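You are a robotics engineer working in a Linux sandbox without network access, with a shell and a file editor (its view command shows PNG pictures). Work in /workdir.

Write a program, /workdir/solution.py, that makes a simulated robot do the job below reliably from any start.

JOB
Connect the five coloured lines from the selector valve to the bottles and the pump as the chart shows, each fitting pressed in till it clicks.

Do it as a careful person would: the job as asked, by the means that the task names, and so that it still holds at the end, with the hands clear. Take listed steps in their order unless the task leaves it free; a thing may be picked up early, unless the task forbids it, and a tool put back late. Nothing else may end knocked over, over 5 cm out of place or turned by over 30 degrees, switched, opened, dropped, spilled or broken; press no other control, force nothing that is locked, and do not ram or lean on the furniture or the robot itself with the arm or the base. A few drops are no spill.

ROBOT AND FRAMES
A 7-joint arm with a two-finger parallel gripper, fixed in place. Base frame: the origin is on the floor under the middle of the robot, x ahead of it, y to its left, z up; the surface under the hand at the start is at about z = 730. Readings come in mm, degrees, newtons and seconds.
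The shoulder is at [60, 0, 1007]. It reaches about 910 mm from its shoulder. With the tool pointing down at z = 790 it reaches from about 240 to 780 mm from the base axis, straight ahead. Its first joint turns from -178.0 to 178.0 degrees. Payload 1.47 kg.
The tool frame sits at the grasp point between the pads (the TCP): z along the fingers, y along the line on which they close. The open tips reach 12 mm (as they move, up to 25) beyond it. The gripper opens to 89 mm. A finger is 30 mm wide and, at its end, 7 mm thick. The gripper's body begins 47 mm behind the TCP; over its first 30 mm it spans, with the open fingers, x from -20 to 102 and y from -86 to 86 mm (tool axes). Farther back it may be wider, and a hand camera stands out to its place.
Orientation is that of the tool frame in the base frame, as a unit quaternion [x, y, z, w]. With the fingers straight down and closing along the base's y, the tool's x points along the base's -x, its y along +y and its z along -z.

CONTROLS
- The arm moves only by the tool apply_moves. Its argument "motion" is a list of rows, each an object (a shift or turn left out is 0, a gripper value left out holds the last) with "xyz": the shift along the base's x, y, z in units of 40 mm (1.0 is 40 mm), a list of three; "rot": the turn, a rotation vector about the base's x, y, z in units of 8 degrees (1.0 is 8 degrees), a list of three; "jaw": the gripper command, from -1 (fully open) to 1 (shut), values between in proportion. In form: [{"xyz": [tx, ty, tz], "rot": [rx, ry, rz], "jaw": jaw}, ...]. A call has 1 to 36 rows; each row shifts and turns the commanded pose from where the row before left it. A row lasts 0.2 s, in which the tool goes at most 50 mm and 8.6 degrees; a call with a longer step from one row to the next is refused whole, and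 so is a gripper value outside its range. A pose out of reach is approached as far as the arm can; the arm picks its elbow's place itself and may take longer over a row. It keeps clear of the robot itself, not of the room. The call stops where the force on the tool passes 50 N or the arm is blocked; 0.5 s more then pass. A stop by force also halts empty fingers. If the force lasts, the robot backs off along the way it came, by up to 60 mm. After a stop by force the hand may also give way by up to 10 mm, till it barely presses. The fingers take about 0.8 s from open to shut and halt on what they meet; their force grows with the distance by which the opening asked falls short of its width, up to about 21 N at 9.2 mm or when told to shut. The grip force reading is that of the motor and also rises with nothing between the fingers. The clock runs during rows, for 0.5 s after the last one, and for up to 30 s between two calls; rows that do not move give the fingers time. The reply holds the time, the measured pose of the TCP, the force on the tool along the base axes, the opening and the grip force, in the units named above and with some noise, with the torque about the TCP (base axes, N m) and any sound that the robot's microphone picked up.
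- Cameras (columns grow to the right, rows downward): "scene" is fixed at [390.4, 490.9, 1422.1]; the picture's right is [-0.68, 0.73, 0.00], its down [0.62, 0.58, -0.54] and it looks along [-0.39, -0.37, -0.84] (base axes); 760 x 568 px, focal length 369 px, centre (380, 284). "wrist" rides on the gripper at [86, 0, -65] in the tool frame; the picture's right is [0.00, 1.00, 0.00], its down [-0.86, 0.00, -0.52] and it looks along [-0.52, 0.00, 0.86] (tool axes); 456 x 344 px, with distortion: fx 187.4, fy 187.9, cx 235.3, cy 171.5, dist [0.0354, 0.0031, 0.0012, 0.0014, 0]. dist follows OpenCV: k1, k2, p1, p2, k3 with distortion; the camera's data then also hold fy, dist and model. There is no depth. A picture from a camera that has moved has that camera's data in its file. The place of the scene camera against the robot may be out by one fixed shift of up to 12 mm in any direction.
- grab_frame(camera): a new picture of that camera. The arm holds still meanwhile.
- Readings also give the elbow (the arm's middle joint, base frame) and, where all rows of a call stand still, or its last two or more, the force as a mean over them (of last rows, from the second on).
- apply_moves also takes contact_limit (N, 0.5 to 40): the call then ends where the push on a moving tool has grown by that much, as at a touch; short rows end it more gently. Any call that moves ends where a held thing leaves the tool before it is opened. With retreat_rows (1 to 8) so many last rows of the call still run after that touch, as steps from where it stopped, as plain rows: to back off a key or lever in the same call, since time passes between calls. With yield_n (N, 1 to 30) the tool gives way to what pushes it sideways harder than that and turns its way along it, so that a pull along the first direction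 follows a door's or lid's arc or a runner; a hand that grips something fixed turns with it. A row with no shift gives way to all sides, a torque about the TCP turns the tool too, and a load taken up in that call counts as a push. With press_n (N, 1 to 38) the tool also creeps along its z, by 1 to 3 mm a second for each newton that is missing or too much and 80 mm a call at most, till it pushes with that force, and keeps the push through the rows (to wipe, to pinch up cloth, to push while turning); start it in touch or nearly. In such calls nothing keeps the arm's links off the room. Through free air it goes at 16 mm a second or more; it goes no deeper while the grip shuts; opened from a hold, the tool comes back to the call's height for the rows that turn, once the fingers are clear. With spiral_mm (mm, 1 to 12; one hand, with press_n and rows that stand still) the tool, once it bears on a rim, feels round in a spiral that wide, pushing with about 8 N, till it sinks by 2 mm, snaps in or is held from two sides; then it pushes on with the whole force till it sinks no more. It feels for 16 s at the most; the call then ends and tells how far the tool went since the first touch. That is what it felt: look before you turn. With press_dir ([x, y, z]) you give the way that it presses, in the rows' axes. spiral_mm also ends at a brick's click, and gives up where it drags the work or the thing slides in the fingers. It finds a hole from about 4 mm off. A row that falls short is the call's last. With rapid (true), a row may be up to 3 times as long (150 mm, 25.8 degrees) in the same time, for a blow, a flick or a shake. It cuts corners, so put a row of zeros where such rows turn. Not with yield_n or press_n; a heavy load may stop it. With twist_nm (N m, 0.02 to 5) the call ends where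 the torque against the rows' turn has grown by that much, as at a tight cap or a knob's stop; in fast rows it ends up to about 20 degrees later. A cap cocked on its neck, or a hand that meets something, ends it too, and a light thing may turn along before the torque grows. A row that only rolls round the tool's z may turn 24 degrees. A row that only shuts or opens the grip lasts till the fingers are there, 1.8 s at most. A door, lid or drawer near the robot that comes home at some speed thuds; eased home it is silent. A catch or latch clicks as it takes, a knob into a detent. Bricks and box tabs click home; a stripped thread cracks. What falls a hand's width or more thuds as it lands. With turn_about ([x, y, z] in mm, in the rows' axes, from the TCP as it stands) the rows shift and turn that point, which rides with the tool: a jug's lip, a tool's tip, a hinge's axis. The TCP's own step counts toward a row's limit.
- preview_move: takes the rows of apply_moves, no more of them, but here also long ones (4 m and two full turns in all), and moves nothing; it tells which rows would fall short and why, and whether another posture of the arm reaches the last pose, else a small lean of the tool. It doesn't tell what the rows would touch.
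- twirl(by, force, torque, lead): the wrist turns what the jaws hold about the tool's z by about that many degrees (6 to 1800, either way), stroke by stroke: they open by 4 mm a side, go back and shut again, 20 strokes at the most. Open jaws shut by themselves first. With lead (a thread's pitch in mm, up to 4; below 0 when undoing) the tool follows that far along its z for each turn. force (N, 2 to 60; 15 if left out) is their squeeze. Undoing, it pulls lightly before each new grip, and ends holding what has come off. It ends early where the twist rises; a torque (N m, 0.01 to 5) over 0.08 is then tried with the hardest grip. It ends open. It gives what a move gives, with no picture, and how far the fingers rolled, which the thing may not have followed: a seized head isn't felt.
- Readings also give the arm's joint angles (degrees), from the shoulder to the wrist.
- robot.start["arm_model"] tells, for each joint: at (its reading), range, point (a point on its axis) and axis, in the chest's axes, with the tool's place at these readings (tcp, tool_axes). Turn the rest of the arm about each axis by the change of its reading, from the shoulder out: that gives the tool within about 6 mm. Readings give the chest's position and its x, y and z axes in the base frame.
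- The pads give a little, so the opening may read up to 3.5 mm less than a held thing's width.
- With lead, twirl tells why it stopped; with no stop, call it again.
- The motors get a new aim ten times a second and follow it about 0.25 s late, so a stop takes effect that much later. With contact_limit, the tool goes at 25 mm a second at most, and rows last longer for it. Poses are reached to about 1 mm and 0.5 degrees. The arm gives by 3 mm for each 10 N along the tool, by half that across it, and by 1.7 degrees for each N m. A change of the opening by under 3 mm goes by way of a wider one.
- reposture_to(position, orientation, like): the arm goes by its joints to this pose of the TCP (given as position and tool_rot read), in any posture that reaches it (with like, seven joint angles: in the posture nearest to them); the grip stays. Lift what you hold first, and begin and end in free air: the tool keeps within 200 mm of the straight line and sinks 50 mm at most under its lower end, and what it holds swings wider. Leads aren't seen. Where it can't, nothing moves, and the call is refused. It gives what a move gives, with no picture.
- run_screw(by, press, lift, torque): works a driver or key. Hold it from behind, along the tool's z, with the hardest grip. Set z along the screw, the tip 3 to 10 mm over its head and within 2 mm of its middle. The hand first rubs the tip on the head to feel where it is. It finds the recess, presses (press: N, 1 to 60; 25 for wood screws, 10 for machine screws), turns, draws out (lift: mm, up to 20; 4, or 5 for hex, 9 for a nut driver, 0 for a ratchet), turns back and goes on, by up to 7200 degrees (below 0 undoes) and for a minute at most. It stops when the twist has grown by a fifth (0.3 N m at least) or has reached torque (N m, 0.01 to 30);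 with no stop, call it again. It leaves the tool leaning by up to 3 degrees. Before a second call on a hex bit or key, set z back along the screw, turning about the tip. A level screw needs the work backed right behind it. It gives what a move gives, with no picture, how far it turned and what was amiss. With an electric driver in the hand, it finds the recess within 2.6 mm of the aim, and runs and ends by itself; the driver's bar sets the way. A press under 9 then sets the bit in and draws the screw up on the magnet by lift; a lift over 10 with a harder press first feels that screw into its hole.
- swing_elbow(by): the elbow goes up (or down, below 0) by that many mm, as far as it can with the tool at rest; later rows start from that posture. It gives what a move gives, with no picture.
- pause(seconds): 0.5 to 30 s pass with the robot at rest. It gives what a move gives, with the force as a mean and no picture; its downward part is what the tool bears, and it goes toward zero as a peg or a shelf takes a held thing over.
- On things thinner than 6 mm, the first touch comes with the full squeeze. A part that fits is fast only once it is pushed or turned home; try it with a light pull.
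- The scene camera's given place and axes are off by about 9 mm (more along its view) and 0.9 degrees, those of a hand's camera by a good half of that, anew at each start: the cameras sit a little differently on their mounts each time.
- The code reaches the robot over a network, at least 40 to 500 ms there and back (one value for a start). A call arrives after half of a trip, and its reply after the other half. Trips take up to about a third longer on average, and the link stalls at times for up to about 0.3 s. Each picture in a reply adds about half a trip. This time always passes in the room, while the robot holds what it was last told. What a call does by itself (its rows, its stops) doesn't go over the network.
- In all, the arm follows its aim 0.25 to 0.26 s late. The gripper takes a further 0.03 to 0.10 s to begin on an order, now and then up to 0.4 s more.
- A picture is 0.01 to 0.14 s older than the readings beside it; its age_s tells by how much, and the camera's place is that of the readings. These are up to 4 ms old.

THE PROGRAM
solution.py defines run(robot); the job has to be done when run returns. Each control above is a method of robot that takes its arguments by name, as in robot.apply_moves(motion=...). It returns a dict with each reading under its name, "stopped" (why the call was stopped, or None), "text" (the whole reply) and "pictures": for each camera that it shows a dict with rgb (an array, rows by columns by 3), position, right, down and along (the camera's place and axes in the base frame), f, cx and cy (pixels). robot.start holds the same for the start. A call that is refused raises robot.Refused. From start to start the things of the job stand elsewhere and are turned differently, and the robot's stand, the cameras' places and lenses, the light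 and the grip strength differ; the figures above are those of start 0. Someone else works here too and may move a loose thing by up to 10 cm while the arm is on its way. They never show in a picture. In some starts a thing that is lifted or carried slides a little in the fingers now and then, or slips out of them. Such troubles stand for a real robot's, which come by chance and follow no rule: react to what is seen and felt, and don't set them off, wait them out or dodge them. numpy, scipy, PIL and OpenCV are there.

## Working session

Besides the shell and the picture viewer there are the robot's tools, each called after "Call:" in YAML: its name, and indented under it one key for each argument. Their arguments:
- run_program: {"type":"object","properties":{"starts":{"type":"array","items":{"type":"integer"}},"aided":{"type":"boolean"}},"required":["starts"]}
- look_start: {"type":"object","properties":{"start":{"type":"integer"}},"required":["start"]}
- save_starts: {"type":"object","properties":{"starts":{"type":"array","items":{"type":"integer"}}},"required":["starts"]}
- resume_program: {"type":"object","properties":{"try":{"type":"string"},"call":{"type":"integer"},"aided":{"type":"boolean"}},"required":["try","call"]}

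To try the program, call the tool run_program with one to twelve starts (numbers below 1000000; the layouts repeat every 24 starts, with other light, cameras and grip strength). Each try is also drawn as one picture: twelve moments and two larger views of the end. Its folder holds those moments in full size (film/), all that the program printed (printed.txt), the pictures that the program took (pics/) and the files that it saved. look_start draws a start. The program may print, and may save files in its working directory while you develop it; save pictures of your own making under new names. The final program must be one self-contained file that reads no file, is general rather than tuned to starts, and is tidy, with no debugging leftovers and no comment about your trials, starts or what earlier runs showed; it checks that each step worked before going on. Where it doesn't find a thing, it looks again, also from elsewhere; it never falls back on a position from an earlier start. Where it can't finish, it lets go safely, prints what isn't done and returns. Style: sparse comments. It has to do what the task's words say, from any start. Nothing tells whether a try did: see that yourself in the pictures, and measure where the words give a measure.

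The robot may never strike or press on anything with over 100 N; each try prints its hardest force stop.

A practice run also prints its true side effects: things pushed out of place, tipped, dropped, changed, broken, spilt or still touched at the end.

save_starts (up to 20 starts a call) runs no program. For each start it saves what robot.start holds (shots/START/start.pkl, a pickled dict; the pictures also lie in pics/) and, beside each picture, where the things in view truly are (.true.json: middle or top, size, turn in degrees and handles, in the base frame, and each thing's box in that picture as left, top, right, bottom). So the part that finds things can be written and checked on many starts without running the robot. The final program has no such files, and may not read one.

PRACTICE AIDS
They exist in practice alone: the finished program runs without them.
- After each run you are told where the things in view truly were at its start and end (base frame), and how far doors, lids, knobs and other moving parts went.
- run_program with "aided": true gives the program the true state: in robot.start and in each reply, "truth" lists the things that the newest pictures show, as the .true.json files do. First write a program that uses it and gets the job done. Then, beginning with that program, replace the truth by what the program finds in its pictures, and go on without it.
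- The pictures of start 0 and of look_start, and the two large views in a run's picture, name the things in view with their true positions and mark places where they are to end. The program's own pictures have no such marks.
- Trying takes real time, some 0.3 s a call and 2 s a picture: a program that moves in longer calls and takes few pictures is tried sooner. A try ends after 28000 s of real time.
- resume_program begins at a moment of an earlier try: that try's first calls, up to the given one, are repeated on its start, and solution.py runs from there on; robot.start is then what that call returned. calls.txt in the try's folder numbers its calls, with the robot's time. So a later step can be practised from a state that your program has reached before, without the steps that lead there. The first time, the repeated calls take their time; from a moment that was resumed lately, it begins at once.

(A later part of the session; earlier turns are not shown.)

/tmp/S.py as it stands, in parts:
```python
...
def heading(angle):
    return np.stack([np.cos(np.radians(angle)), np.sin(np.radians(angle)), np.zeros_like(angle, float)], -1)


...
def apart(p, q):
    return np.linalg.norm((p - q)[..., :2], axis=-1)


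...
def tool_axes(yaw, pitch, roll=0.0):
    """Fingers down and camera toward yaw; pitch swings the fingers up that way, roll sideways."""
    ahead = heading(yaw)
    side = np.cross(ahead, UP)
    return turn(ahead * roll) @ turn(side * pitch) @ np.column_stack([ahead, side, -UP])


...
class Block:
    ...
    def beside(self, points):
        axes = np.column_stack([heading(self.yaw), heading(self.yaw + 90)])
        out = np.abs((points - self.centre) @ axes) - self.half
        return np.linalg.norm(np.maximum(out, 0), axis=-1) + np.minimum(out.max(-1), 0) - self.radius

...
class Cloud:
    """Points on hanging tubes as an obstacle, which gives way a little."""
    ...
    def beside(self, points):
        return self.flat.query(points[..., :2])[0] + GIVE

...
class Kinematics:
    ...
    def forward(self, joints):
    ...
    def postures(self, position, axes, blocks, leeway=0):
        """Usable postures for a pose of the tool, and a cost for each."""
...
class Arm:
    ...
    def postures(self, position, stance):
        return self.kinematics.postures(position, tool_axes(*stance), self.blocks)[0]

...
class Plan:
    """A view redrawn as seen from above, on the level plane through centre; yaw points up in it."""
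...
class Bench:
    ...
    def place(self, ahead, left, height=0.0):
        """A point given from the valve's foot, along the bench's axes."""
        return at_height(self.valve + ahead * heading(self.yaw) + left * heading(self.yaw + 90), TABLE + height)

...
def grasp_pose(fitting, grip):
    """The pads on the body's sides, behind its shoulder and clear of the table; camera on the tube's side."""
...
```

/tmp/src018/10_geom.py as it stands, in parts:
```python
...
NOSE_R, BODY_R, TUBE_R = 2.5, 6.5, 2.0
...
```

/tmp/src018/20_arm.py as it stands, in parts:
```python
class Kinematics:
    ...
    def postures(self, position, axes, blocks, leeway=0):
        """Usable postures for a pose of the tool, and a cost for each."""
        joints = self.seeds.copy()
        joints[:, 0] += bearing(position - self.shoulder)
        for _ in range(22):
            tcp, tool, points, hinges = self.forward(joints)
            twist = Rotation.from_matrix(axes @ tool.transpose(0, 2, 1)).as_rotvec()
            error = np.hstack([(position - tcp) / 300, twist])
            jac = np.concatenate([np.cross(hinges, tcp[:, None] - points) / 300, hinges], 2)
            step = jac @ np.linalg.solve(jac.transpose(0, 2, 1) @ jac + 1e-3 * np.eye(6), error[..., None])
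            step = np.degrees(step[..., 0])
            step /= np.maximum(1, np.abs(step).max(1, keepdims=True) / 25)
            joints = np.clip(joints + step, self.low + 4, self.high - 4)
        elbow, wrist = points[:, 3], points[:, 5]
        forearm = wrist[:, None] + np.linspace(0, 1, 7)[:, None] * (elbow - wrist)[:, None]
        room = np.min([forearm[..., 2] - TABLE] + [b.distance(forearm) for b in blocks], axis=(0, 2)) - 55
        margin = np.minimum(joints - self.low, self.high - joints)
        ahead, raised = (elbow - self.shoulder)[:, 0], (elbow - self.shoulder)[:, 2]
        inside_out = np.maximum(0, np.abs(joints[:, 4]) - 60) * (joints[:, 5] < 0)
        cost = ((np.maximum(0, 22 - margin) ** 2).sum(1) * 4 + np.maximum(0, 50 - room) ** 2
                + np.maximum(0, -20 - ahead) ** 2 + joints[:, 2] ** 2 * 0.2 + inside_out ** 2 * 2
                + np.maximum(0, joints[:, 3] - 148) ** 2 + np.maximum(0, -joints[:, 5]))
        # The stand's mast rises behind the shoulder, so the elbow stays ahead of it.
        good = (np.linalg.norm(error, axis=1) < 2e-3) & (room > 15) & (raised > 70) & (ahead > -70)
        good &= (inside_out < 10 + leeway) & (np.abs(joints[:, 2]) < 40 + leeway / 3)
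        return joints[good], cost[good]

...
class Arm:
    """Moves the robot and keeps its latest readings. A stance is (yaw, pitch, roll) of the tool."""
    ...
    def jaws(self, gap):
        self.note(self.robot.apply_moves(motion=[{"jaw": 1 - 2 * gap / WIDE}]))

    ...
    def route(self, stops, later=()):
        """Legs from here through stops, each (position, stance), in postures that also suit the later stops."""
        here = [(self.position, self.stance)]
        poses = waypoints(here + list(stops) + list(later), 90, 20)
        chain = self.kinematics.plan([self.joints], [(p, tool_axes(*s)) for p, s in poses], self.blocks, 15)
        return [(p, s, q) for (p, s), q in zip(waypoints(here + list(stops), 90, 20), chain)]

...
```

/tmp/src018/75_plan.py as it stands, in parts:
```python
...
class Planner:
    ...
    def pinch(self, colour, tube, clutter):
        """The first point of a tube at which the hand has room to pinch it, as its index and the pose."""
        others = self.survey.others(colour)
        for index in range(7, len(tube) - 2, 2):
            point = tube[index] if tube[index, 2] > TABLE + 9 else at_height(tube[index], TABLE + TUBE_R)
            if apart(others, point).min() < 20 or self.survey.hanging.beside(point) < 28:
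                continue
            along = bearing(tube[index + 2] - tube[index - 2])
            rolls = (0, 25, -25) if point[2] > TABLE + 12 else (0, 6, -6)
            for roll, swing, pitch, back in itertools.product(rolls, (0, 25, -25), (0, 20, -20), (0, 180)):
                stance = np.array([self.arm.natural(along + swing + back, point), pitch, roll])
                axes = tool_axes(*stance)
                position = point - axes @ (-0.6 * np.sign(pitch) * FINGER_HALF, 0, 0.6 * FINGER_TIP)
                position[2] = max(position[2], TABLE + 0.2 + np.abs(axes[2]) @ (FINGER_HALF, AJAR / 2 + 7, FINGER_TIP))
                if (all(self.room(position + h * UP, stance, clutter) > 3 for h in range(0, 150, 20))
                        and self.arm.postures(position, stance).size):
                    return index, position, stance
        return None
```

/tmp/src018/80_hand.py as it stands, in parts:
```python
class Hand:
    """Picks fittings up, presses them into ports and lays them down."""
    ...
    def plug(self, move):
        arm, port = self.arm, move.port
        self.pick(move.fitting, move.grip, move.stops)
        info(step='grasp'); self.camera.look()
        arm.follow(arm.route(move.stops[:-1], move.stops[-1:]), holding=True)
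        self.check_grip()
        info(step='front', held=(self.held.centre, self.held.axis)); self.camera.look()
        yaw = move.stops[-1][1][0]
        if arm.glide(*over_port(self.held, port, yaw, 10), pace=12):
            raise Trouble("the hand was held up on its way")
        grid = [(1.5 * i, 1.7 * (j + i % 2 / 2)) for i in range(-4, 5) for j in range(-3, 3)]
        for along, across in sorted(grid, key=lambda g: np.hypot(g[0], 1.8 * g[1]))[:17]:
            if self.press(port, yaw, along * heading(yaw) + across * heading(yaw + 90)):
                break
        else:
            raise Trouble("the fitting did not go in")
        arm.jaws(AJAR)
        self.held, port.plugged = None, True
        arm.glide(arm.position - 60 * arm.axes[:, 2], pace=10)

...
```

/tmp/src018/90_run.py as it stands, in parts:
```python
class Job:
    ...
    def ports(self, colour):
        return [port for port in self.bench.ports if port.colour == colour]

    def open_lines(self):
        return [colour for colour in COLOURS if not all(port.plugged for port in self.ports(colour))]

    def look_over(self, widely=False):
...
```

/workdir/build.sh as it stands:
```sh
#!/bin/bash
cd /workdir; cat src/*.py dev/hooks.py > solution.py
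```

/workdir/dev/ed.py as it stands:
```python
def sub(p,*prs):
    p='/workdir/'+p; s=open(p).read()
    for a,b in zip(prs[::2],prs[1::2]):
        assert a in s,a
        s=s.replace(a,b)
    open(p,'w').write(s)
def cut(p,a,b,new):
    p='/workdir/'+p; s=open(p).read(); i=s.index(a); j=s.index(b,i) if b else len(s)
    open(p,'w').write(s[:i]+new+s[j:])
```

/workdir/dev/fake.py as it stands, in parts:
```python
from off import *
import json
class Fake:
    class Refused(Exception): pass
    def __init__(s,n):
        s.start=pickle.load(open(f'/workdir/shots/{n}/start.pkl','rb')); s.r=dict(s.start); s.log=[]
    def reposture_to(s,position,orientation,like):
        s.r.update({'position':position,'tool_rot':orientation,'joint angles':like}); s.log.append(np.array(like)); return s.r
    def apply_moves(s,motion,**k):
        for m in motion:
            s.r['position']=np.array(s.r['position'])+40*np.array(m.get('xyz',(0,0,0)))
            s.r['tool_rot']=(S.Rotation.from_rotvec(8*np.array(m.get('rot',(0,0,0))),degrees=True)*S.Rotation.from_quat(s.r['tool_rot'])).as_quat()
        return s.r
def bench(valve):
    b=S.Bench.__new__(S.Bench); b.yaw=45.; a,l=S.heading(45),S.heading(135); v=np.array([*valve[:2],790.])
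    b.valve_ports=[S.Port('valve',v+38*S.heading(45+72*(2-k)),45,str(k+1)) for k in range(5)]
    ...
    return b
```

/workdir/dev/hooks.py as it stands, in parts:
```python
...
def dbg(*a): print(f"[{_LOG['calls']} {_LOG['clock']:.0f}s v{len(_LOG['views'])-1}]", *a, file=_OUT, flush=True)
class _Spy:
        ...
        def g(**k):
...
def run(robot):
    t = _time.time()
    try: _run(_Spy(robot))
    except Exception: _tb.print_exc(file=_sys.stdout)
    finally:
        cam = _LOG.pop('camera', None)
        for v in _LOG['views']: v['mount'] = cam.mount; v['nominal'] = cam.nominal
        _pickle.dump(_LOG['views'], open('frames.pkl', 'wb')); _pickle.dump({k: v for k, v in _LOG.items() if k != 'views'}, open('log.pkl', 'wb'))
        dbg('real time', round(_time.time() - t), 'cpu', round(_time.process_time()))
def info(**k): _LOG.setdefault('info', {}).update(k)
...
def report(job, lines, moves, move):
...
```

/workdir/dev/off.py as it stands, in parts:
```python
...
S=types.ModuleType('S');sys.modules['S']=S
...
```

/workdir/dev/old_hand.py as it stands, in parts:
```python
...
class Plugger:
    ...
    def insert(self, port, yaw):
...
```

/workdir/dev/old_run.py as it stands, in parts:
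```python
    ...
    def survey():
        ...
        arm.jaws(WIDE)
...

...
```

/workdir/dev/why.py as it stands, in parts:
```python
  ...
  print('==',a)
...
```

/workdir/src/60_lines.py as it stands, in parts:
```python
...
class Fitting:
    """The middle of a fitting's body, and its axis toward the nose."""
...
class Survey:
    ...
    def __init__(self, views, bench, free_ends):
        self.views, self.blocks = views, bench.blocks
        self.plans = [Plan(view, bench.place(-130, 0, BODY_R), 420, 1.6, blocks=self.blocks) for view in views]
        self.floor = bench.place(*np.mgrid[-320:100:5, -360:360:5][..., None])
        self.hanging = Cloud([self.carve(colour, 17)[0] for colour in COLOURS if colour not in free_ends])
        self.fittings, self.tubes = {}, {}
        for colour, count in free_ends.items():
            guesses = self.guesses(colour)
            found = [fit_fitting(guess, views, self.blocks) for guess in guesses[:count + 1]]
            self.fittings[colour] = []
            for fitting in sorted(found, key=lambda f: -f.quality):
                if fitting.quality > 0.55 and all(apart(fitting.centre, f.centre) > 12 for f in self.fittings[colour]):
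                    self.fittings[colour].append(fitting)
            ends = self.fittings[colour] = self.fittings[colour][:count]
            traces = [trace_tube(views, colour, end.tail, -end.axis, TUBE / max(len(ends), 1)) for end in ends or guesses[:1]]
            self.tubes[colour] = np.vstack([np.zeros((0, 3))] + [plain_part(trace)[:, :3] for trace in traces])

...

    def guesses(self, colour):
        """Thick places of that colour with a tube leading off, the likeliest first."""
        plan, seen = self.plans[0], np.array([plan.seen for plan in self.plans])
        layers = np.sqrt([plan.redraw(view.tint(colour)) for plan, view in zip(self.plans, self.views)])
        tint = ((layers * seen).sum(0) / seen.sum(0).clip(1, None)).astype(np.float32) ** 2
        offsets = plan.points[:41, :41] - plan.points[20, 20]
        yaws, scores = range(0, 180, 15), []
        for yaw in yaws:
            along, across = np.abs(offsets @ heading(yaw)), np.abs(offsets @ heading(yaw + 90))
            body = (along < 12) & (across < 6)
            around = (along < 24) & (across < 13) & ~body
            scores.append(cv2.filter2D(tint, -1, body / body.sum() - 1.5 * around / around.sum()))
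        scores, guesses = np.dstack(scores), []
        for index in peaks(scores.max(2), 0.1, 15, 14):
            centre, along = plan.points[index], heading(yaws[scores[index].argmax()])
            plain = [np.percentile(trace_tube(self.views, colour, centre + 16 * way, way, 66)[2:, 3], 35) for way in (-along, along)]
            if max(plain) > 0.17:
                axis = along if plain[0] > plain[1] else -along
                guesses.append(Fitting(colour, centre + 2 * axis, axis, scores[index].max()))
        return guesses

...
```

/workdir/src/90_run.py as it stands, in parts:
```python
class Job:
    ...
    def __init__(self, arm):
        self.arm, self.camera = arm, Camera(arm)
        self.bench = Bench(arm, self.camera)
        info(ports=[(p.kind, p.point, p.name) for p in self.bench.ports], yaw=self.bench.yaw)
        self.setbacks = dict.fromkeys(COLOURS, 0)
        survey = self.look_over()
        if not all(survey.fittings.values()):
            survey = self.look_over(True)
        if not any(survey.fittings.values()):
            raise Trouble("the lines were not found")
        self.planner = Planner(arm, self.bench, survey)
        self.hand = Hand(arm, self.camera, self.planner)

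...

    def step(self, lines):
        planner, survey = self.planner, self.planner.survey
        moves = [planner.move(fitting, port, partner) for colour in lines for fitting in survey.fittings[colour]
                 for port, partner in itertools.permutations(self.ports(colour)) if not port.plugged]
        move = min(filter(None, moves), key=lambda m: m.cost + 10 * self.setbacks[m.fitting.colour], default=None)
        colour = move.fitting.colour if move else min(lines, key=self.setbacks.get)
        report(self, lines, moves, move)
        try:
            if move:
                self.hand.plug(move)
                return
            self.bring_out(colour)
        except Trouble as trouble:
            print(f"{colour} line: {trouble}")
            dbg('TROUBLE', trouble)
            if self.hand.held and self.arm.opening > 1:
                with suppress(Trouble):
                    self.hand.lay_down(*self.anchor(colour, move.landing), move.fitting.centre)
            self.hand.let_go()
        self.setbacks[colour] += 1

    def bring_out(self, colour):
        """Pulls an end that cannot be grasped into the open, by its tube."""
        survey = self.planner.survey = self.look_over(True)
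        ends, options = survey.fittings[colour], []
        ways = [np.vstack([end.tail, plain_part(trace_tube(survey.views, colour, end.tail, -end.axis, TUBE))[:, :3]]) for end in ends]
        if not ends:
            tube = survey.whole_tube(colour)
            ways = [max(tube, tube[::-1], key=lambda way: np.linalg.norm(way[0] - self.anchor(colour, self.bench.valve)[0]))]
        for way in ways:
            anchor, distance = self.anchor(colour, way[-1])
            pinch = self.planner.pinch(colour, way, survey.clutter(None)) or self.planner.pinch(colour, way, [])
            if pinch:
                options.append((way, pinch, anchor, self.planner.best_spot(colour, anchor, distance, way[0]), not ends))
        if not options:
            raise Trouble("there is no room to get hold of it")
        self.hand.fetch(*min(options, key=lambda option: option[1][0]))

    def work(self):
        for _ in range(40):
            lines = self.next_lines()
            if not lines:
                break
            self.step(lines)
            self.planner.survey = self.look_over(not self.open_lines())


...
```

View /workdir/v/m.png

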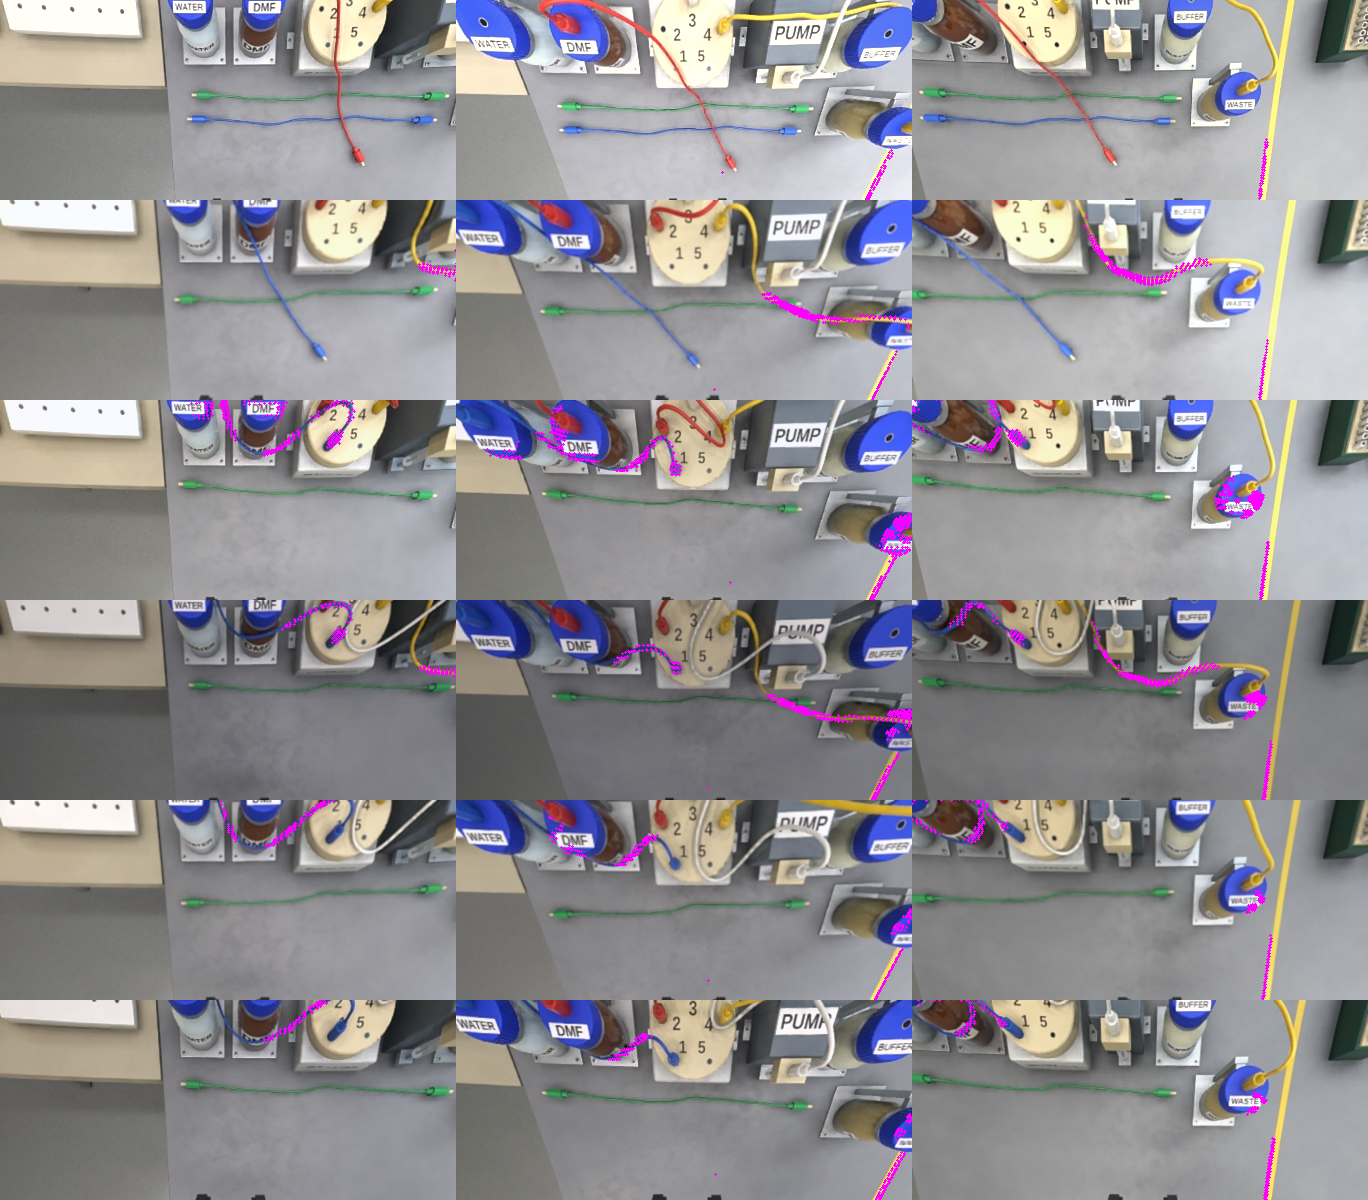

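```bash
cd /workdir && cat > /tmp/e.py <<'E'
import sys; sys.path.insert(0,'dev')
from ed import *
sub('src/60_lines.py','        self.plans = [Plan(view, bench.place(-130, 0, BODY_R), 420, 1.6, blocks=self.blocks) for view in views]\n','',
 '        self.fittings, self.tubes = {}, {}\n','        self.fittings, self.tubes = {}, {}\n        plans = [Plan(view, bench.place(-130, 0, BODY_R), 420, 1.6, blocks=self.blocks) for view in views]\n',
 'guesses = self.guesses(colour)','guesses = self.guesses(colour, plans)','def guesses(self, colour):','def guesses(self, colour, plans):','self.plans','plans')
sub('src/20_arm.py','''        ahead, raised = (elbow - self.shoulder)[:, 0], (elbow - self.shoulder)[:, 2]
''','''        # The stand's mast rises behind the shoulder, so the elbow stays ahead of it or well to its side.
        ahead, aside, raised = (elbow - self.shoulder).T
        ahead = ahead + 0.5 * np.maximum(np.abs(aside) - 150, 0)
''','''        # The stand's mast rises behind the shoulder, so the elbow stays ahead of it.
''','')
sub('src/75_plan.py','''            if apart(others, point).min() < 20 or self.survey.hanging.beside(point) < 28:''',
'''            if np.linalg.norm(others - point, axis=1).min() < 20 or self.survey.hanging.beside(point) < 28:''')
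sub('src/80_hand.py','np.hypot(g[0], 1.8 * g[1])','np.hypot(g[0] - 0.2, 1.8 * g[1])')
cut('src/90_run.py','    def step(self, lines):','        try:\n            if move:','''    def best_move(self, lines):
        planner = self.planner
        if min(self.setbacks[colour] for colour in lines) >= 3:
            # As a last resort the hand may brush hanging tubes aside.
            planner.survey.hanging = Cloud([])
        moves = [planner.move(fitting, port, partner) for colour in lines for fitting in planner.survey.fittings[colour]
                 for port, partner in itertools.permutations(self.ports(colour)) if not port.plugged]
        move = min(filter(None, moves), key=lambda m: m.cost + 10 * self.setbacks[m.fitting.colour], default=None)
        report(self, lines, moves, move)
        return move

    def step(self, lines):
        move = self.best_move(lines)
        if not move:
            self.planner.survey = self.look_over(widely=True)
            move = self.best_move(lines)
        colour = move.fitting.colour if move else min(lines, key=self.setbacks.get)
''')
sub('src/90_run.py','''        survey = self.planner.survey = self.look_over(True)
''','''        survey = self.planner.survey
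''','self.look_over(True)','self.look_over(widely=True)','self.look_over(not self.open_lines())','self.look_over(widely=not self.open_lines())')
E
python3 /tmp/e.py; cat >> dev/hooks.py <<'E'
import os as _os, re as _re, resource as _res
_N = int((_re.findall(r'start(\d+)', _os.getcwd()) or [0])[0])
if 2000 <= _N < 3000:
    # forced faults: drops while carrying, and wrong in-hand poses
    _rng = np.random.default_rng(_N); _plug = Hand.plug; _leg = Arm.leg; _pick = Hand.pick; _st = dict(n=0, drop=None)
    _when = dict(zip(_rng.choice(11, 3, replace=False), ('drop', 'drop', 'slide')))
    def _pk(self, f, g, later=()):
        _st['drop'] = None; _pick(self, f, g, later); kind = _when.get(_st['n']); _st['n'] += 1
        if kind == 'drop': _st['drop'] = int(_rng.integers(0, len(self.arm.route(later[:-1], later[-1:])) or 1))
        if kind == 'slide':
            d = _rng.uniform(-1, 1, 3) * (4, 0, 9); dbg('TROUBLE forced slide', d); self.held = Fitting(self.held.colour, self.held.centre + d, self.held.axis)
    def _lg(self, *a):
        if _st['drop'] is not None:
            _st['drop'] -= 1
            if _st['drop'] < 0:
                _st['drop'] = None; dbg('TROUBLE forced drop at', self.position, self.stance); self.jaws(40); self.robot.pause(seconds=1); self.jaws(0)
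        return _leg(self, *a)
    Hand.pick = _pk; Arm.leg = _lg
E
sed -i "s/'cpu', round(_time.process_time()))/'cpu', round(_time.process_time()), 'MB', _res.getrusage(0).ru_maxrss \/\/ 1000)/" dev/hooks.py; ./build.sh; python3 dev/rp.py 019_38:5 019_25:7 019_36:7 019_28:7 019_28:9 019_34:8
```

```text
019_38:5 [('r', [-194, -80])] 0.6
    red -80 2 (20, 0) 7 [-181, -71, 77] [-180, -70, 80] land [4, 120]
019_25:7 [('b', [-183, -6])] 0.7
    blue -6 1 (20, 0) 5 [-159, 19, 77] [-145, 35, 80] land [4, 205]
019_36:7 [('b', [-236, 202])] 0.4
    fetch [-218, 207, 6] 56 7 [-177, 215, 25] [9.68 0.   0.  ] [-211, 19, 6] False
019_28:7 [('b', [-165, 0])] 0.7
    blue 0 1 (20, 0) 5 [-150, 22, 77] [-145, 35, 80] land [4, 205]
019_28:9 [('g', [-66, 227]), ('g', [-85, -169])] 1.2
    green -169 bottle (4, -6) -9 [-320, 60, 390] [-180, -140, 220] land [-193, 1]
019_34:8 [('g', [-69, 214]), ('g', [-80, -184])] 0.1
    fetch [-70, 195, 8] 61 7 [-72, 153, 25] [-70.71   0.     0.  ] [-194, 179, 6] False
```

```bash
cd /workdir && python3 dev/why.py 019_36:7; grep MOVE runs/019_start36/dbg.txt | cut -c1-170; cat > dev/t2.py <<'E'
from fake import *
arm=S.Arm(Fake(12)); K=arm.kinematics; print(K.low,K.high)
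for yaw in (60,):
  for x,y in ((-109,609),(-60,609),(0,609),(-109,550)):
    f=S.Fitting('blue',np.array([x,y,736.5]),-S.heading(yaw)); p,s=S.grasp_pose(f,(20,0))
    J,c=K.postures(p,S.tool_axes(*s),[],0); print(x,y,len(J),J[c.argmin()].round() if len(J) else '',(K.forward(J)[2][c.argmin(),3]-K.shoulder).round() if len(J) else '')
E
python3 dev/t2.py
```

```text
== 019_36:7
blue [-236.5  202.3    6.9] -166 cover 0.0 hang 566
   1 rooms [37, 47, 48, 48] bare [71, 76, 74, 78] (20, 0)
      rel yaw -45 run_in 4 postures 0 [] move False
[106 104s v17] MOVE yellow bottle grip (16, 0) hi [-205, -207, 111] via [-215, -210, 150] front [-173, -183, 166] yaw -49 landing [-163, -3, 6]
[187 217s v24] MOVE yellow 4 grip (20, 0) hi [-122, -8, 112] via [-110, 0, 150] front [-97, -9, 117] yaw -14 landing [-102, -265, 176]
[272 325s v31] MOVE white pump grip (16, 0) hi [-236, -242, 76] via [-215, -210, 80] front [-142, -74, 156] yaw -21 landing [-208, 107, 6]
[355 436s v38] MOVE white 3 grip (20, 0) hi [-167, 79, 77] via [-145, 70, 80] front [-71, 27, 117] yaw -14 landing [-42, -112, 165]
[440 539s v45] MOVE red bottle grip (16, 0) hi [-272, 205, 76] via [-285, 210, 80] front [-106, 106, 166] yaw 7 landing [-218, -34, 6]
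[532 661s v52] MOVE red 2 grip (20, 0) hi [-189, -38, 77] via [-180, -35, 80] front [-100, 36, 117] yaw 0 landing [4, 120, 176]
[615 765s v59] MOVE blue bottle grip (16, 0) hi [-320, -60, 390] via [-110, 105, 220] front [-99, 165, 166] yaw 21 landing [-211, 42, 6]
[776 981s v77] MOVE blue 1 grip (20, 0) hi [-153, 71, 77] via [-145, 70, 80] front [-144, 22, 117] yaw 0 landing [5, 205, 176]
[863 1092s v84] MOVE green bottle grip (4, 0) hi [-320, 0, 390] via [-215, -210, 220] front [-112, -172, 162] yaw -14 landing [-217, -27, 6]
[951 1207s v91] MOVE green 5 grip (20, 0) hi [-220, -148, 77] via [-215, -140, 80] front [-141, -9, 117] yaw -7 landing [-7, -198, 176]
[-175. -116. -175.   -3. -175.  -95. -175.] [175. 118. 175. 181. 175. 178. 175.]
-109 609 54 [100.  65.  -1.  50.  13.  81.  36.] [-51. 283.  77.]
-60 609 68 [96. 62. -0. 54. 12. 80. 32.] [-30. 282.  90.]
0 609 71 [91. 61.  0. 56. 10. 80. 28.] [ -5. 282.  96.]
-109 550 56 [102.  49.  -1.  79.  15.  68.  34.] [-52. 250. 153.]
```

```bash
cd /workdir && sed -i 's/(raised > 70)/(raised > 45)/' src/20_arm.py && python3 - <<'E'
import glob,re
for r in sorted(glob.glob('runs/01[89]*')):
    L=open(r+'/dbg.txt').read().split('\n'); seen=None
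    for k,l in enumerate(L):
        if '] seen' in l: seen=l
        if 'MOVE' in l and ', 390]' in l:
            n=next((m for m in L[k:] if '] seen' in m),'')
            c=l.split('MOVE ')[1].split()[0]
            print(r[5:],c,l.split(' hi ')[1],'->',n.split('seen')[-1].split(': ')[-1][:40])
E
```

```text
018_start30 blue [-320, -60, 390] via [-110, 105, 220] front [-94, 153, 166] yaw 28 landing [-211, 41, 6] -> [([-213, 83, 7], -139, 0, 0.85)]}
018_start30 green [-320, 0, 390] via [-180, -175, 220] front [-116, -171, 163] yaw -14 landing [-214, -19, 6] -> [([-231, -148, 7], -175, 1, 0.83)]}
018_start33 blue [-320, -60, 390] via [-110, 105, 220] front [-107, 205, 166] yaw 0 landing [-202, 28, 6] -> [([-204, 58, 7], -157, -2, 0.84)]}
018_start33 green [-320, 0, 390] via [-145, -175, 220] front [-114, -171, 163] yaw -14 landing [-210, -18, 6] -> [([-163, 39, 7], 122, 2, 0.84)]}
018_start41 blue [-270, -60, 390] via [-215, 175, 220] front [-108, 205, 165] yaw 0 landing [-198, 37, 6] -> [([-183, -11, 6], -138, -1, 0.85)]}
018_start41 green [-320, 0, 390] via [-145, -175, 220] front [-116, -198, 165] yaw 0 landing [-211, -28, 6] -> [([-233, -62, 6], 155, -1, 0.81)]}
018_start42 blue [-320, -60, 390] via [-110, 105, 220] front [-106, 204, 167] yaw 0 landing [-204, 33, 6] -> [([-217, 111, 7], -168, -1, 0.84)]}
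018_start42 green [-320, 0, 390] via [-180, -175, 220] front [-115, -171, 163] yaw -14 landing [-213, -21, 6] -> [([-232, -117, 6], 173, 1, 0.82)]}
018_start43 yellow [-270, 0, 390] via [-180, -210, 220] front [-194, -329, 166] yaw 35 landing [-183, -50, 6] -> [([-225, -36, 7], 134, -1, 0.87)]}
018_start43 green [-320, 60, 390] via [-250, -210, 220] front [-110, -158, 164] yaw -21 landing [-207, -15, 6] -> [([-287, -186, 7], 155, 1, 0.82)]}
018_start44 green [-320, 0, 390] via [-145, -175, 220] front [-117, -185, 166] yaw -7 landing [-212, -21, 7] -> [([-234, -122, 7], 173, 1, 0.83)]}
018_start47 green [-320, 0, 390] via [-110, -175, 220] front [-117, -184, 166] yaw -7 landing [-207, -15, 6] -> [([-203, 7, 6], 140, -1, 0.85)]}
018_start55 blue [-320, -60, 390] via [-110, 140, 220] front [-106, 205, 166] yaw 0 landing [-210, 39, 6] -> [([-205, 48, 6], -155, -1, 0.86)]}
018_start55 green [-320, 0, 390] via [-180, -175, 220] front [-119, -184, 166] yaw -7 landing [-217, -24, 6] -> [([-269, -140, 7], 176, 1, 0.85)]}
019_start25 blue [-270, -60, 390] via [-215, 175, 220] front [-107, 205, 166] yaw 0 landing [-198, 37, 6] -> [([-183, -6, 6], -139, -2, 0.85)]}
019_start25 green [-320, 0, 390] via [-145, -140, 220] front [-118, -184, 166] yaw -7 landing [-210, -17, 6] -> [([-263, -134, 6], -171, 1, 0.83)]}
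019_start29 blue [-320, -60, 390] via [-145, 140, 220] front [-107, 205, 166] yaw 0 landing [-206, 32, 7] -> [([-204, 72, 6], -160, -2, 0.84)]}
019_start29 green [-320, 0, 390] via [-180, -175, 220] front [-115, -171, 162] yaw -14 landing [-216, -22, 7] -> [([-233, -82, 6], 165, 0, 0.81)]}
019_start34 green [-270, 60, 390] via [-285, -175, 220] front [-118, -185, 165] yaw -7 landing [-200, -6, 6] -> [([-174, 39, 6], 127, -1, 0.82)]}
019_start35 blue [-270, -60, 390] via [-215, 175, 220] front [-107, 205, 165] yaw 0 landing [-196, 34, 6] -> [([-172, 3, 6], -136, -2, 0.85)]}
019_start35 green [-320, 0, 390] via [-180, -175, 220] front [-115, -184, 166] yaw -7 landing [-219, -32, 6] -> [([-214, -46, 7], 149, -1, 0.85)]}
019_start36 blue [-320, -60, 390] via [-110, 105, 220] front [-99, 165, 166] yaw 21 landing [-211, 42, 6] -> [([-236, 202, 7], -166, -3, 0.86)]}
019_start36 green [-320, 0, 390] via [-215, -210, 220] front [-112, -172, 162] yaw -14 landing [-217, -27, 6] -> [([-237, -156, 7], -176, 2, 0.83)]}
019_start37 blue [-270, -60, 390] via [-215, 175, 220] front [-106, 205, 165] yaw 0 landing [-198, 37, 6] -> [([-107, -44, 7], -113, 1, 0.83)]}
019_start37 green [-320, 0, 390] via [-180, -175, 220] front [-116, -185, 165] yaw -7 landing [-218, -30, 6] -> [([-203, -65, 6], 156, 0, 0.84)]}
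019_start39 blue [-320, -60, 390] via [-145, 140, 220] front [-108, 205, 165] yaw 0 landing [-208, 34, 6] -> [([-196, 40, 7], -152, -1, 0.85)]}
019_start39 green [-320, 0, 390] via [-145, -175, 220] front [-117, -185, 166] yaw -7 landing [-212, -25, 6] -> [([-219, -99, 6], 168, 1, 0.83)]}
019_start40 blue [-270, -60, 390] via [-215, 175, 220] front [-105, 205, 165] yaw 0 landing [-201, 43, 6] -> [([-147, -6, 7], -123, -3, 0.83)]}
019_start40 green [-320, 60, 390] via [-215, -245, 220] front [-118, -170, 162] yaw -14 landing [-218, -20, 6] -> [([-265, -170, 6], -169, 6, 0.84)]}
019_start45 green [-320, 0, 390] via [-180, -210, 220] front [-117, -198, 166] yaw 0 landing [-219, -44, 6] -> [([-205, -43, 6], 150, -1, 0.83)]}
019_start46 blue [-270, -60, 390] via [-180, 175, 220] front [-105, 205, 166] yaw 0 landing [-195, 49, 6] -> [([-190, 12, 6], -143, -2, 0.85)]}
019_start46 green [-320, 0, 390] via [-145, -140, 220] front [-115, -171, 162] yaw -14 landing [-208, -13, 6] -> [([-231, -138, 6], -177, 1, 0.84)]}
```

```bash
cd /workdir && ./build.sh
```

```text
(no output)
```

Call:
run_program:
  starts: [2001,2002,2003,2004,2006,2020]
  aided: true

```text
start 2001: the program ran to its end; ended at 2148 s after 1507 calls; force stops 0; side effects: none; picture: runs/021_start2001/film.png
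truly, at the start (base frame, mm): red line middle [129.0, 424.0, 732.0]; red fitting middle [-14.0, 564.0, 736.0], turned 46.0 degrees; red fitting middle [272.0, 284.0, 736.0], turned 46.0 degrees; white line middle [155.0, 463.0, 732.0]; white fitting middle [13.0, 605.0, 736.0], turned 45.0 degrees; white fitting middle [296.0, 322.0, 736.0], turned 45.0 degrees; yellow line middle [173.0, 498.0, 732.0]; yellow fitting middle [31.0, 639.0, 736.0], turned 45.0 degrees; yellow fitting middle [314.0, 356.0, 736.0], turned 45.0 degrees; blue line middle [204.0, 516.0, 732.0]; blue fitting middle [61.0, 656.0, 736.0], turned 46.0 degrees; blue fitting middle [347.0, 377.0, 736.0], turned 46.0 degrees; green line middle [233.0, 551.0, 732.0]; green fitting middle [88.0, 689.0, 736.0], turned 46.0 degrees; green fitting middle [378.0, 414.0, 736.0], turned 46.0 degrees
truly, at the end (base frame, mm): red line middle [324.0, 676.0, 867.0]; red fitting middle [226.0, 685.0, 850.0], turned 67.0 degrees; red fitting middle [290.0, 631.0, 800.0], turned -121.0 degrees; white line middle [296.0, 571.0, 818.0]; white fitting middle [334.0, 624.0, 800.0], turned -82.0 degrees; white fitting middle [356.0, 489.0, 841.0], turned -92.0 degrees; yellow line middle [387.0, 451.0, 833.0]; yellow fitting middle [341.0, 580.0, 800.0], turned 8.0 degrees; yellow fitting middle [424.0, 339.0, 851.0], turned -168.0 degrees; blue line middle [214.0, 693.0, 828.0]; blue fitting middle [270.0, 592.0, 800.0], turned 143.0 degrees; blue fitting middle [166.0, 746.0, 850.0], turned -112.0 degrees; green line middle [386.0, 489.0, 822.0]; green fitting middle [443.0, 453.0, 850.0], turned 53.0 degrees; green fitting middle [302.0, 560.0, 800.0], turned 85.0 degrees; manifold cover middle [46.0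, 902.0, 739.0], turned -45.0 degrees
white line: the fitting slipped out of the fingers
white line: the fitting slipped out of the fingers
green line: the fitting did not go in
All five lines are connected.

start 2002: the program ran to its end; ended at 2801 s after 1718 calls; force stops 0; side effects: sv blue line a on the floor; sv blue line b on the floor; sv green line a on the floor; sv green line b on the floor; picture: runs/021_start2002/film.png
truly, at the start (base frame, mm): red line middle [298.0, 352.0, 732.0]; red fitting middle [159.0, 495.0, 736.0], turned 44.0 degrees; red fitting middle [437.0, 208.0, 736.0], turned 44.0 degrees; white line middle [246.0, 433.0, 732.0]; white fitting middle [112.0, 581.0, 736.0], turned 42.0 degrees; white fitting middle [380.0, 284.0, 736.0], turned 42.0 degrees; yellow line middle [279.0, 462.0, 732.0]; yellow fitting middle [137.0, 604.0, 736.0], turned 45.0 degrees; yellow fitting middle [420.0, 321.0, 736.0], turned 45.0 degrees; blue line middle [313.0, 480.0, 732.0]; blue fitting middle [172.0, 622.0, 736.0], turned 45.0 degrees; blue fitting middle [455.0, 339.0, 736.0], turned 45.0 degrees; green line middle [350.0, 520.0, 732.0]; green fitting middle [212.0, 665.0, 736.0], turned 44.0 degrees; green fitting middle [488.0, 375.0, 736.0], turned 44.0 degrees
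truly, at the end (base frame, mm): red line middle [427.0, 607.0, 882.0]; red fitting middle [331.0, 650.0, 850.0], turned 67.0 degrees; red fitting middle [396.0, 596.0, 800.0], turned -164.0 degrees; white line middle [511.0, 544.0, 879.0]; white fitting middle [441.0, 589.0, 800.0], turned 9.0 degrees; white fitting middle [464.0, 453.0, 841.0], turned -147.0 degrees; yellow line middle [472.0, 414.0, 814.0]; yellow fitting middle [448.0, 545.0, 800.0], turned 39.0 degrees; yellow fitting middle [529.0, 304.0, 850.0], turned -84.0 degrees
yellow line: the fitting did not go in
blue line: the fitting slipped out of the fingers
green line: the fitting slipped out of the fingers
blue line: the fingers missed the tube
green line: it is nowhere to be seen
blue line: there is no room to get hold of it
green line: it is nowhere to be seen
blue line: the fingers missed the tube
green line: it is nowhere to be seen
blue line: there is no room to get hold of it
green line: it is nowhere to be seen
blue line: the fingers missed the tube
green line: it is nowhere to be seen
blue line: there is no room to get hold of it
green line: it is nowhere to be seen
blue line: the fingers missed the tube
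Not connected: the green, blue line(s).

start 2003: the program ran to its end; ended at 1715 s after 1324 calls; force stops 0; side effects: sv blue line a on the floor; sv blue line b on the floor; picture: runs/021_start2003/film.png
truly, at the start (base frame, mm): red line middle [175.0, 373.0, 732.0]; red fitting middle [30.0, 511.0, 736.0], turned 46.0 degrees; red fitting middle [320.0, 235.0, 736.0], turned 46.0 degrees; white line middle [225.0, 392.0, 732.0]; white fitting middle [84.0, 534.0, 736.0], turned 45.0 degrees; white fitting middle [367.0, 251.0, 736.0], turned 45.0 degrees; yellow line middle [243.0, 427.0, 732.0]; yellow fitting middle [102.0, 568.0, 736.0], turned 45.0 degrees; yellow fitting middle [385.0, 286.0, 736.0], turned 45.0 degrees; blue line middle [278.0, 445.0, 732.0]; blue fitting middle [136.0, 586.0, 736.0], turned 45.0 degrees; blue fitting middle [419.0, 303.0, 736.0], turned 45.0 degrees; green line middle [295.0, 479.0, 732.0]; green fitting middle [154.0, 621.0, 736.0], turned 45.0 degrees; green fitting middle [437.0, 338.0, 736.0], turned 45.0 degrees; tip rack middle [711.0, 209.0, 757.0], turned -45.0 degrees
truly, at the end (base frame, mm): red line middle [395.0, 593.0, 882.0]; red fitting middle [296.0, 615.0, 850.0], turned 60.0 degrees; red fitting middle [361.0, 561.0, 800.0], turned -119.0 degrees; white line middle [423.0, 478.0, 832.0]; white fitting middle [428.0, 418.0, 840.0], turned -20.0 degrees; white fitting middle [406.0, 554.0, 800.0], turned 114.0 degrees; yellow line middle [445.0, 378.0, 821.0]; yellow fitting middle [412.0, 509.0, 800.0], turned 38.0 degrees; yellow fitting middle [494.0, 267.0, 851.0], turned -78.0 degrees; blue line middle [136.0, 309.0, 5.0]; blue fitting middle [-64.0,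 305.0, 6.0], turned 93.0 degrees; green line middle [441.0, 402.0, 824.0]; green fitting middle [513.0, 382.0, 851.0], turned 64.0 degrees; green fitting middle [372.0, 489.0, 800.0], turned -12.0 degrees
white line: the fitting slipped out of the fingers
blue line: the fitting slipped out of the fingers
blue line: there is no room to get hold of it
blue line: there is no room to get hold of it
blue line: there is no room to get hold of it
blue line: there is no room to get hold of it
blue line: the fingers missed the tube
blue line: there is no room to get hold of it
blue line: there is no room to get hold of it
Not connected: the blue line(s).

start 2004: the program ran to its end; ended at 1886 s after 1439 calls; force stops 0; side effects: none; picture: runs/021_start2004/film.png
truly, at the start (base frame, mm): red line middle [11.0, 457.0, 732.0]; red fitting middle [-131.0, 597.0, 736.0], turned 45.0 degrees; red fitting middle [153.0, 316.0, 736.0], turned 45.0 degrees; white line middle [94.0, 407.0, 732.0]; white fitting middle [-30.0, 564.0, 736.0], turned 38.0 degrees; white fitting middle [218.0, 250.0, 736.0], turned 38.0 degrees; yellow line middle [77.0, 488.0, 732.0]; yellow fitting middle [-61.0, 633.0, 736.0], turned 44.0 degrees; yellow fitting middle [215.0, 343.0, 736.0], turned 44.0 degrees; blue line middle [101.0, 551.0, 732.0]; blue fitting middle [-40.0, 692.0, 736.0], turned 45.0 degrees; blue fitting middle [243.0, 409.0, 736.0], turned 45.0 degrees; green line middle [119.0, 585.0, 732.0]; green fitting middle [-23.0, 727.0, 736.0], turned 45.0 degrees; green fitting middle [260.0, 444.0, 736.0], turned 45.0 degrees
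truly, at the end (base frame, mm): red line middle [202.0, 659.0, 860.0]; red fitting middle [120.0, 721.0, 850.0], turned 68.0 degrees; red fitting middle [185.0, 667.0, 800.0], turned 164.0 degrees; white line middle [289.0, 624.0, 889.0]; white fitting middle [229.0, 660.0, 800.0], turned 53.0 degrees; white fitting middle [252.0, 524.0, 840.0], turned -132.0 degrees; yellow line middle [323.0, 506.0, 857.0]; yellow fitting middle [235.0, 616.0, 800.0], turned 52.0 degrees; yellow fitting middle [318.0, 374.0, 850.0], turned -161.0 degrees; blue line middle [107.0, 730.0, 829.0]; blue fitting middle [164.0, 627.0, 800.0], turned 158.0 degrees; blue fitting middle [60.0, 781.0, 850.0], turned -112.0 degrees; green line middle [278.0, 528.0, 814.0]; green fitting middle [196.0, 595.0, 800.0], turned -29.0 degrees; green fitting middle [338.0, 489.0, 850.0], turned -127.0 degrees; line chart middle [393.0, 702.0, 863.0], turned -50.0 degrees
red line: the fitting slipped out of the fingers
red line: the fitting did not go in
blue line: the fitting slipped out of the fingers
All five lines are connected.

start 2006: the program ran to its end; ended at 2225 s after 1664 calls; force stops 0; side effects: none; picture: runs/021_start2006/film.png
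truly, at the start (base frame, mm): red line middle [141.0, 360.0, 732.0]; red fitting middle [-9.0, 493.0, 736.0], turned 48.0 degrees; red fitting middle [291.0, 228.0, 736.0], turned 48.0 degrees; white line middle [106.0, 432.0, 732.0]; white fitting middle [-35.0, 574.0, 736.0], turned 45.0 degrees; white fitting middle [247.0, 290.0, 736.0], turned 45.0 degrees; yellow line middle [143.0, 454.0, 732.0]; yellow fitting middle [5.0, 599.0, 736.0], turned 44.0 degrees; yellow fitting middle [281.0, 309.0, 736.0], turned 44.0 degrees; blue line middle [167.0, 485.0, 732.0]; blue fitting middle [27.0, 628.0, 736.0], turned 44.0 degrees; blue fitting middle [307.0, 342.0, 736.0], turned 44.0 degrees; green line middle [203.0, 506.0, 732.0]; green fitting middle [63.0, 650.0, 736.0], turned 44.0 degrees; green fitting middle [342.0, 363.0, 736.0], turned 44.0 degrees
truly, at the end (base frame, mm): red line middle [264.0, 586.0, 843.0]; red fitting middle [190.0, 650.0, 850.0], turned 68.0 degrees; red fitting middle [255.0, 596.0, 800.0], turned -120.0 degrees; white line middle [322.0, 541.0, 840.0]; white fitting middle [299.0, 589.0, 800.0], turned 10.0 degrees; white fitting middle [322.0, 453.0, 840.0], turned -147.0 degrees; yellow line middle [379.0, 415.0, 850.0]; yellow fitting middle [306.0, 545.0, 800.0], turned -43.0 degrees; yellow fitting middle [388.0, 303.0, 850.0], turned -176.0 degrees; blue line middle [189.0, 695.0, 801.0]; blue fitting middle [86.0, 756.0, 737.0], turned 68.0 degrees; green line middle [336.0, 454.0, 823.0]; green fitting middle [267.0, 525.0, 800.0], turned 40.0 degrees; green fitting middle [409.0, 419.0, 853.0], turned -126.0 degrees
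yellow line: the fitting slipped out of the fingers
red line: the fitting slipped out of the fingers
blue line: the fitting did not go in
blue line: the fingers missed the tube
blue line: the fingers missed the tube
blue line: the fingers missed the tube
blue line: the fingers missed the tube
blue line: the fingers missed the tube
blue line: the fingers missed the tube
Not connected: the blue line(s).

start 2020: the program ran to its end; ended at 1711 s after 1300 calls; force stops 0; side effects: none; picture: runs/021_start2020/film.png
truly, at the start (base frame, mm): red line middle [148.0, 445.0, 732.0]; red fitting middle [1.0, 581.0, 736.0], turned 47.0 degrees; red fitting middle [296.0, 310.0, 736.0], turned 48.0 degrees; white line middle [112.0, 502.0, 732.0]; white fitting middle [-29.0, 643.0, 736.0], turned 44.0 degrees; white fitting middle [253.0, 361.0, 736.0], turned 43.0 degrees; yellow line middle [137.0, 527.0, 732.0]; yellow fitting middle [-6.0, 668.0, 736.0], turned 45.0 degrees; yellow fitting middle [281.0, 389.0, 736.0], turned 48.0 degrees; blue line middle [172.0, 551.0, 732.0]; blue fitting middle [30.0, 692.0, 736.0], turned 45.0 degrees; blue fitting middle [313.0, 409.0, 736.0], turned 45.0 degrees; green line middle [196.0, 600.0, 732.0]; green fitting middle [62.0, 748.0, 736.0], turned 42.0 degrees; green fitting middle [331.0, 452.0, 736.0], turned 42.0 degrees
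truly, at the end (base frame, mm): red line middle [265.0, 689.0, 854.0]; red fitting middle [190.0, 721.0, 850.0], turned 114.0 degrees; red fitting middle [255.0, 667.0, 800.0], turned -112.0 degrees; white line middle [367.0, 619.0, 883.0]; white fitting middle [300.0, 660.0, 800.0], turned 23.0 degrees; white fitting middle [322.0, 524.0, 841.0], turned -130.0 degrees; yellow line middle [42.0, 631.0, 731.0]; yellow fitting middle [186.0, 507.0, 736.0], turned 20.0 degrees; blue line middle [180.0, 718.0, 814.0]; blue fitting middle [130.0, 781.0, 850.0], turned 67.0 degrees; blue fitting middle [235.0, 628.0, 800.0], turned -71.0 degrees; green line middle [346.0, 529.0, 818.0]; green fitting middle [266.0, 595.0, 800.0], turned 11.0 degrees; green fitting middle [408.0, 489.0, 850.0], turned -67.0 degrees; manifold cover middle [11.0, 937.0, 739.0], turned -45.0 degrees
yellow line: the fitting slipped out of the fingers
yellow line: the fingers do not hold the fitting well
yellow line: the fingers do not hold the fitting well
yellow line: the fingers do not hold the fitting well
yellow line: the fingers do not hold the fitting well
yellow line: the fingers do not hold the fitting well
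yellow line: the fingers do not hold the fitting well
yellow line: the fingers do not hold the fitting well
green line: the fitting slipped out of the fingers
Not connected: the yellow line(s).
```

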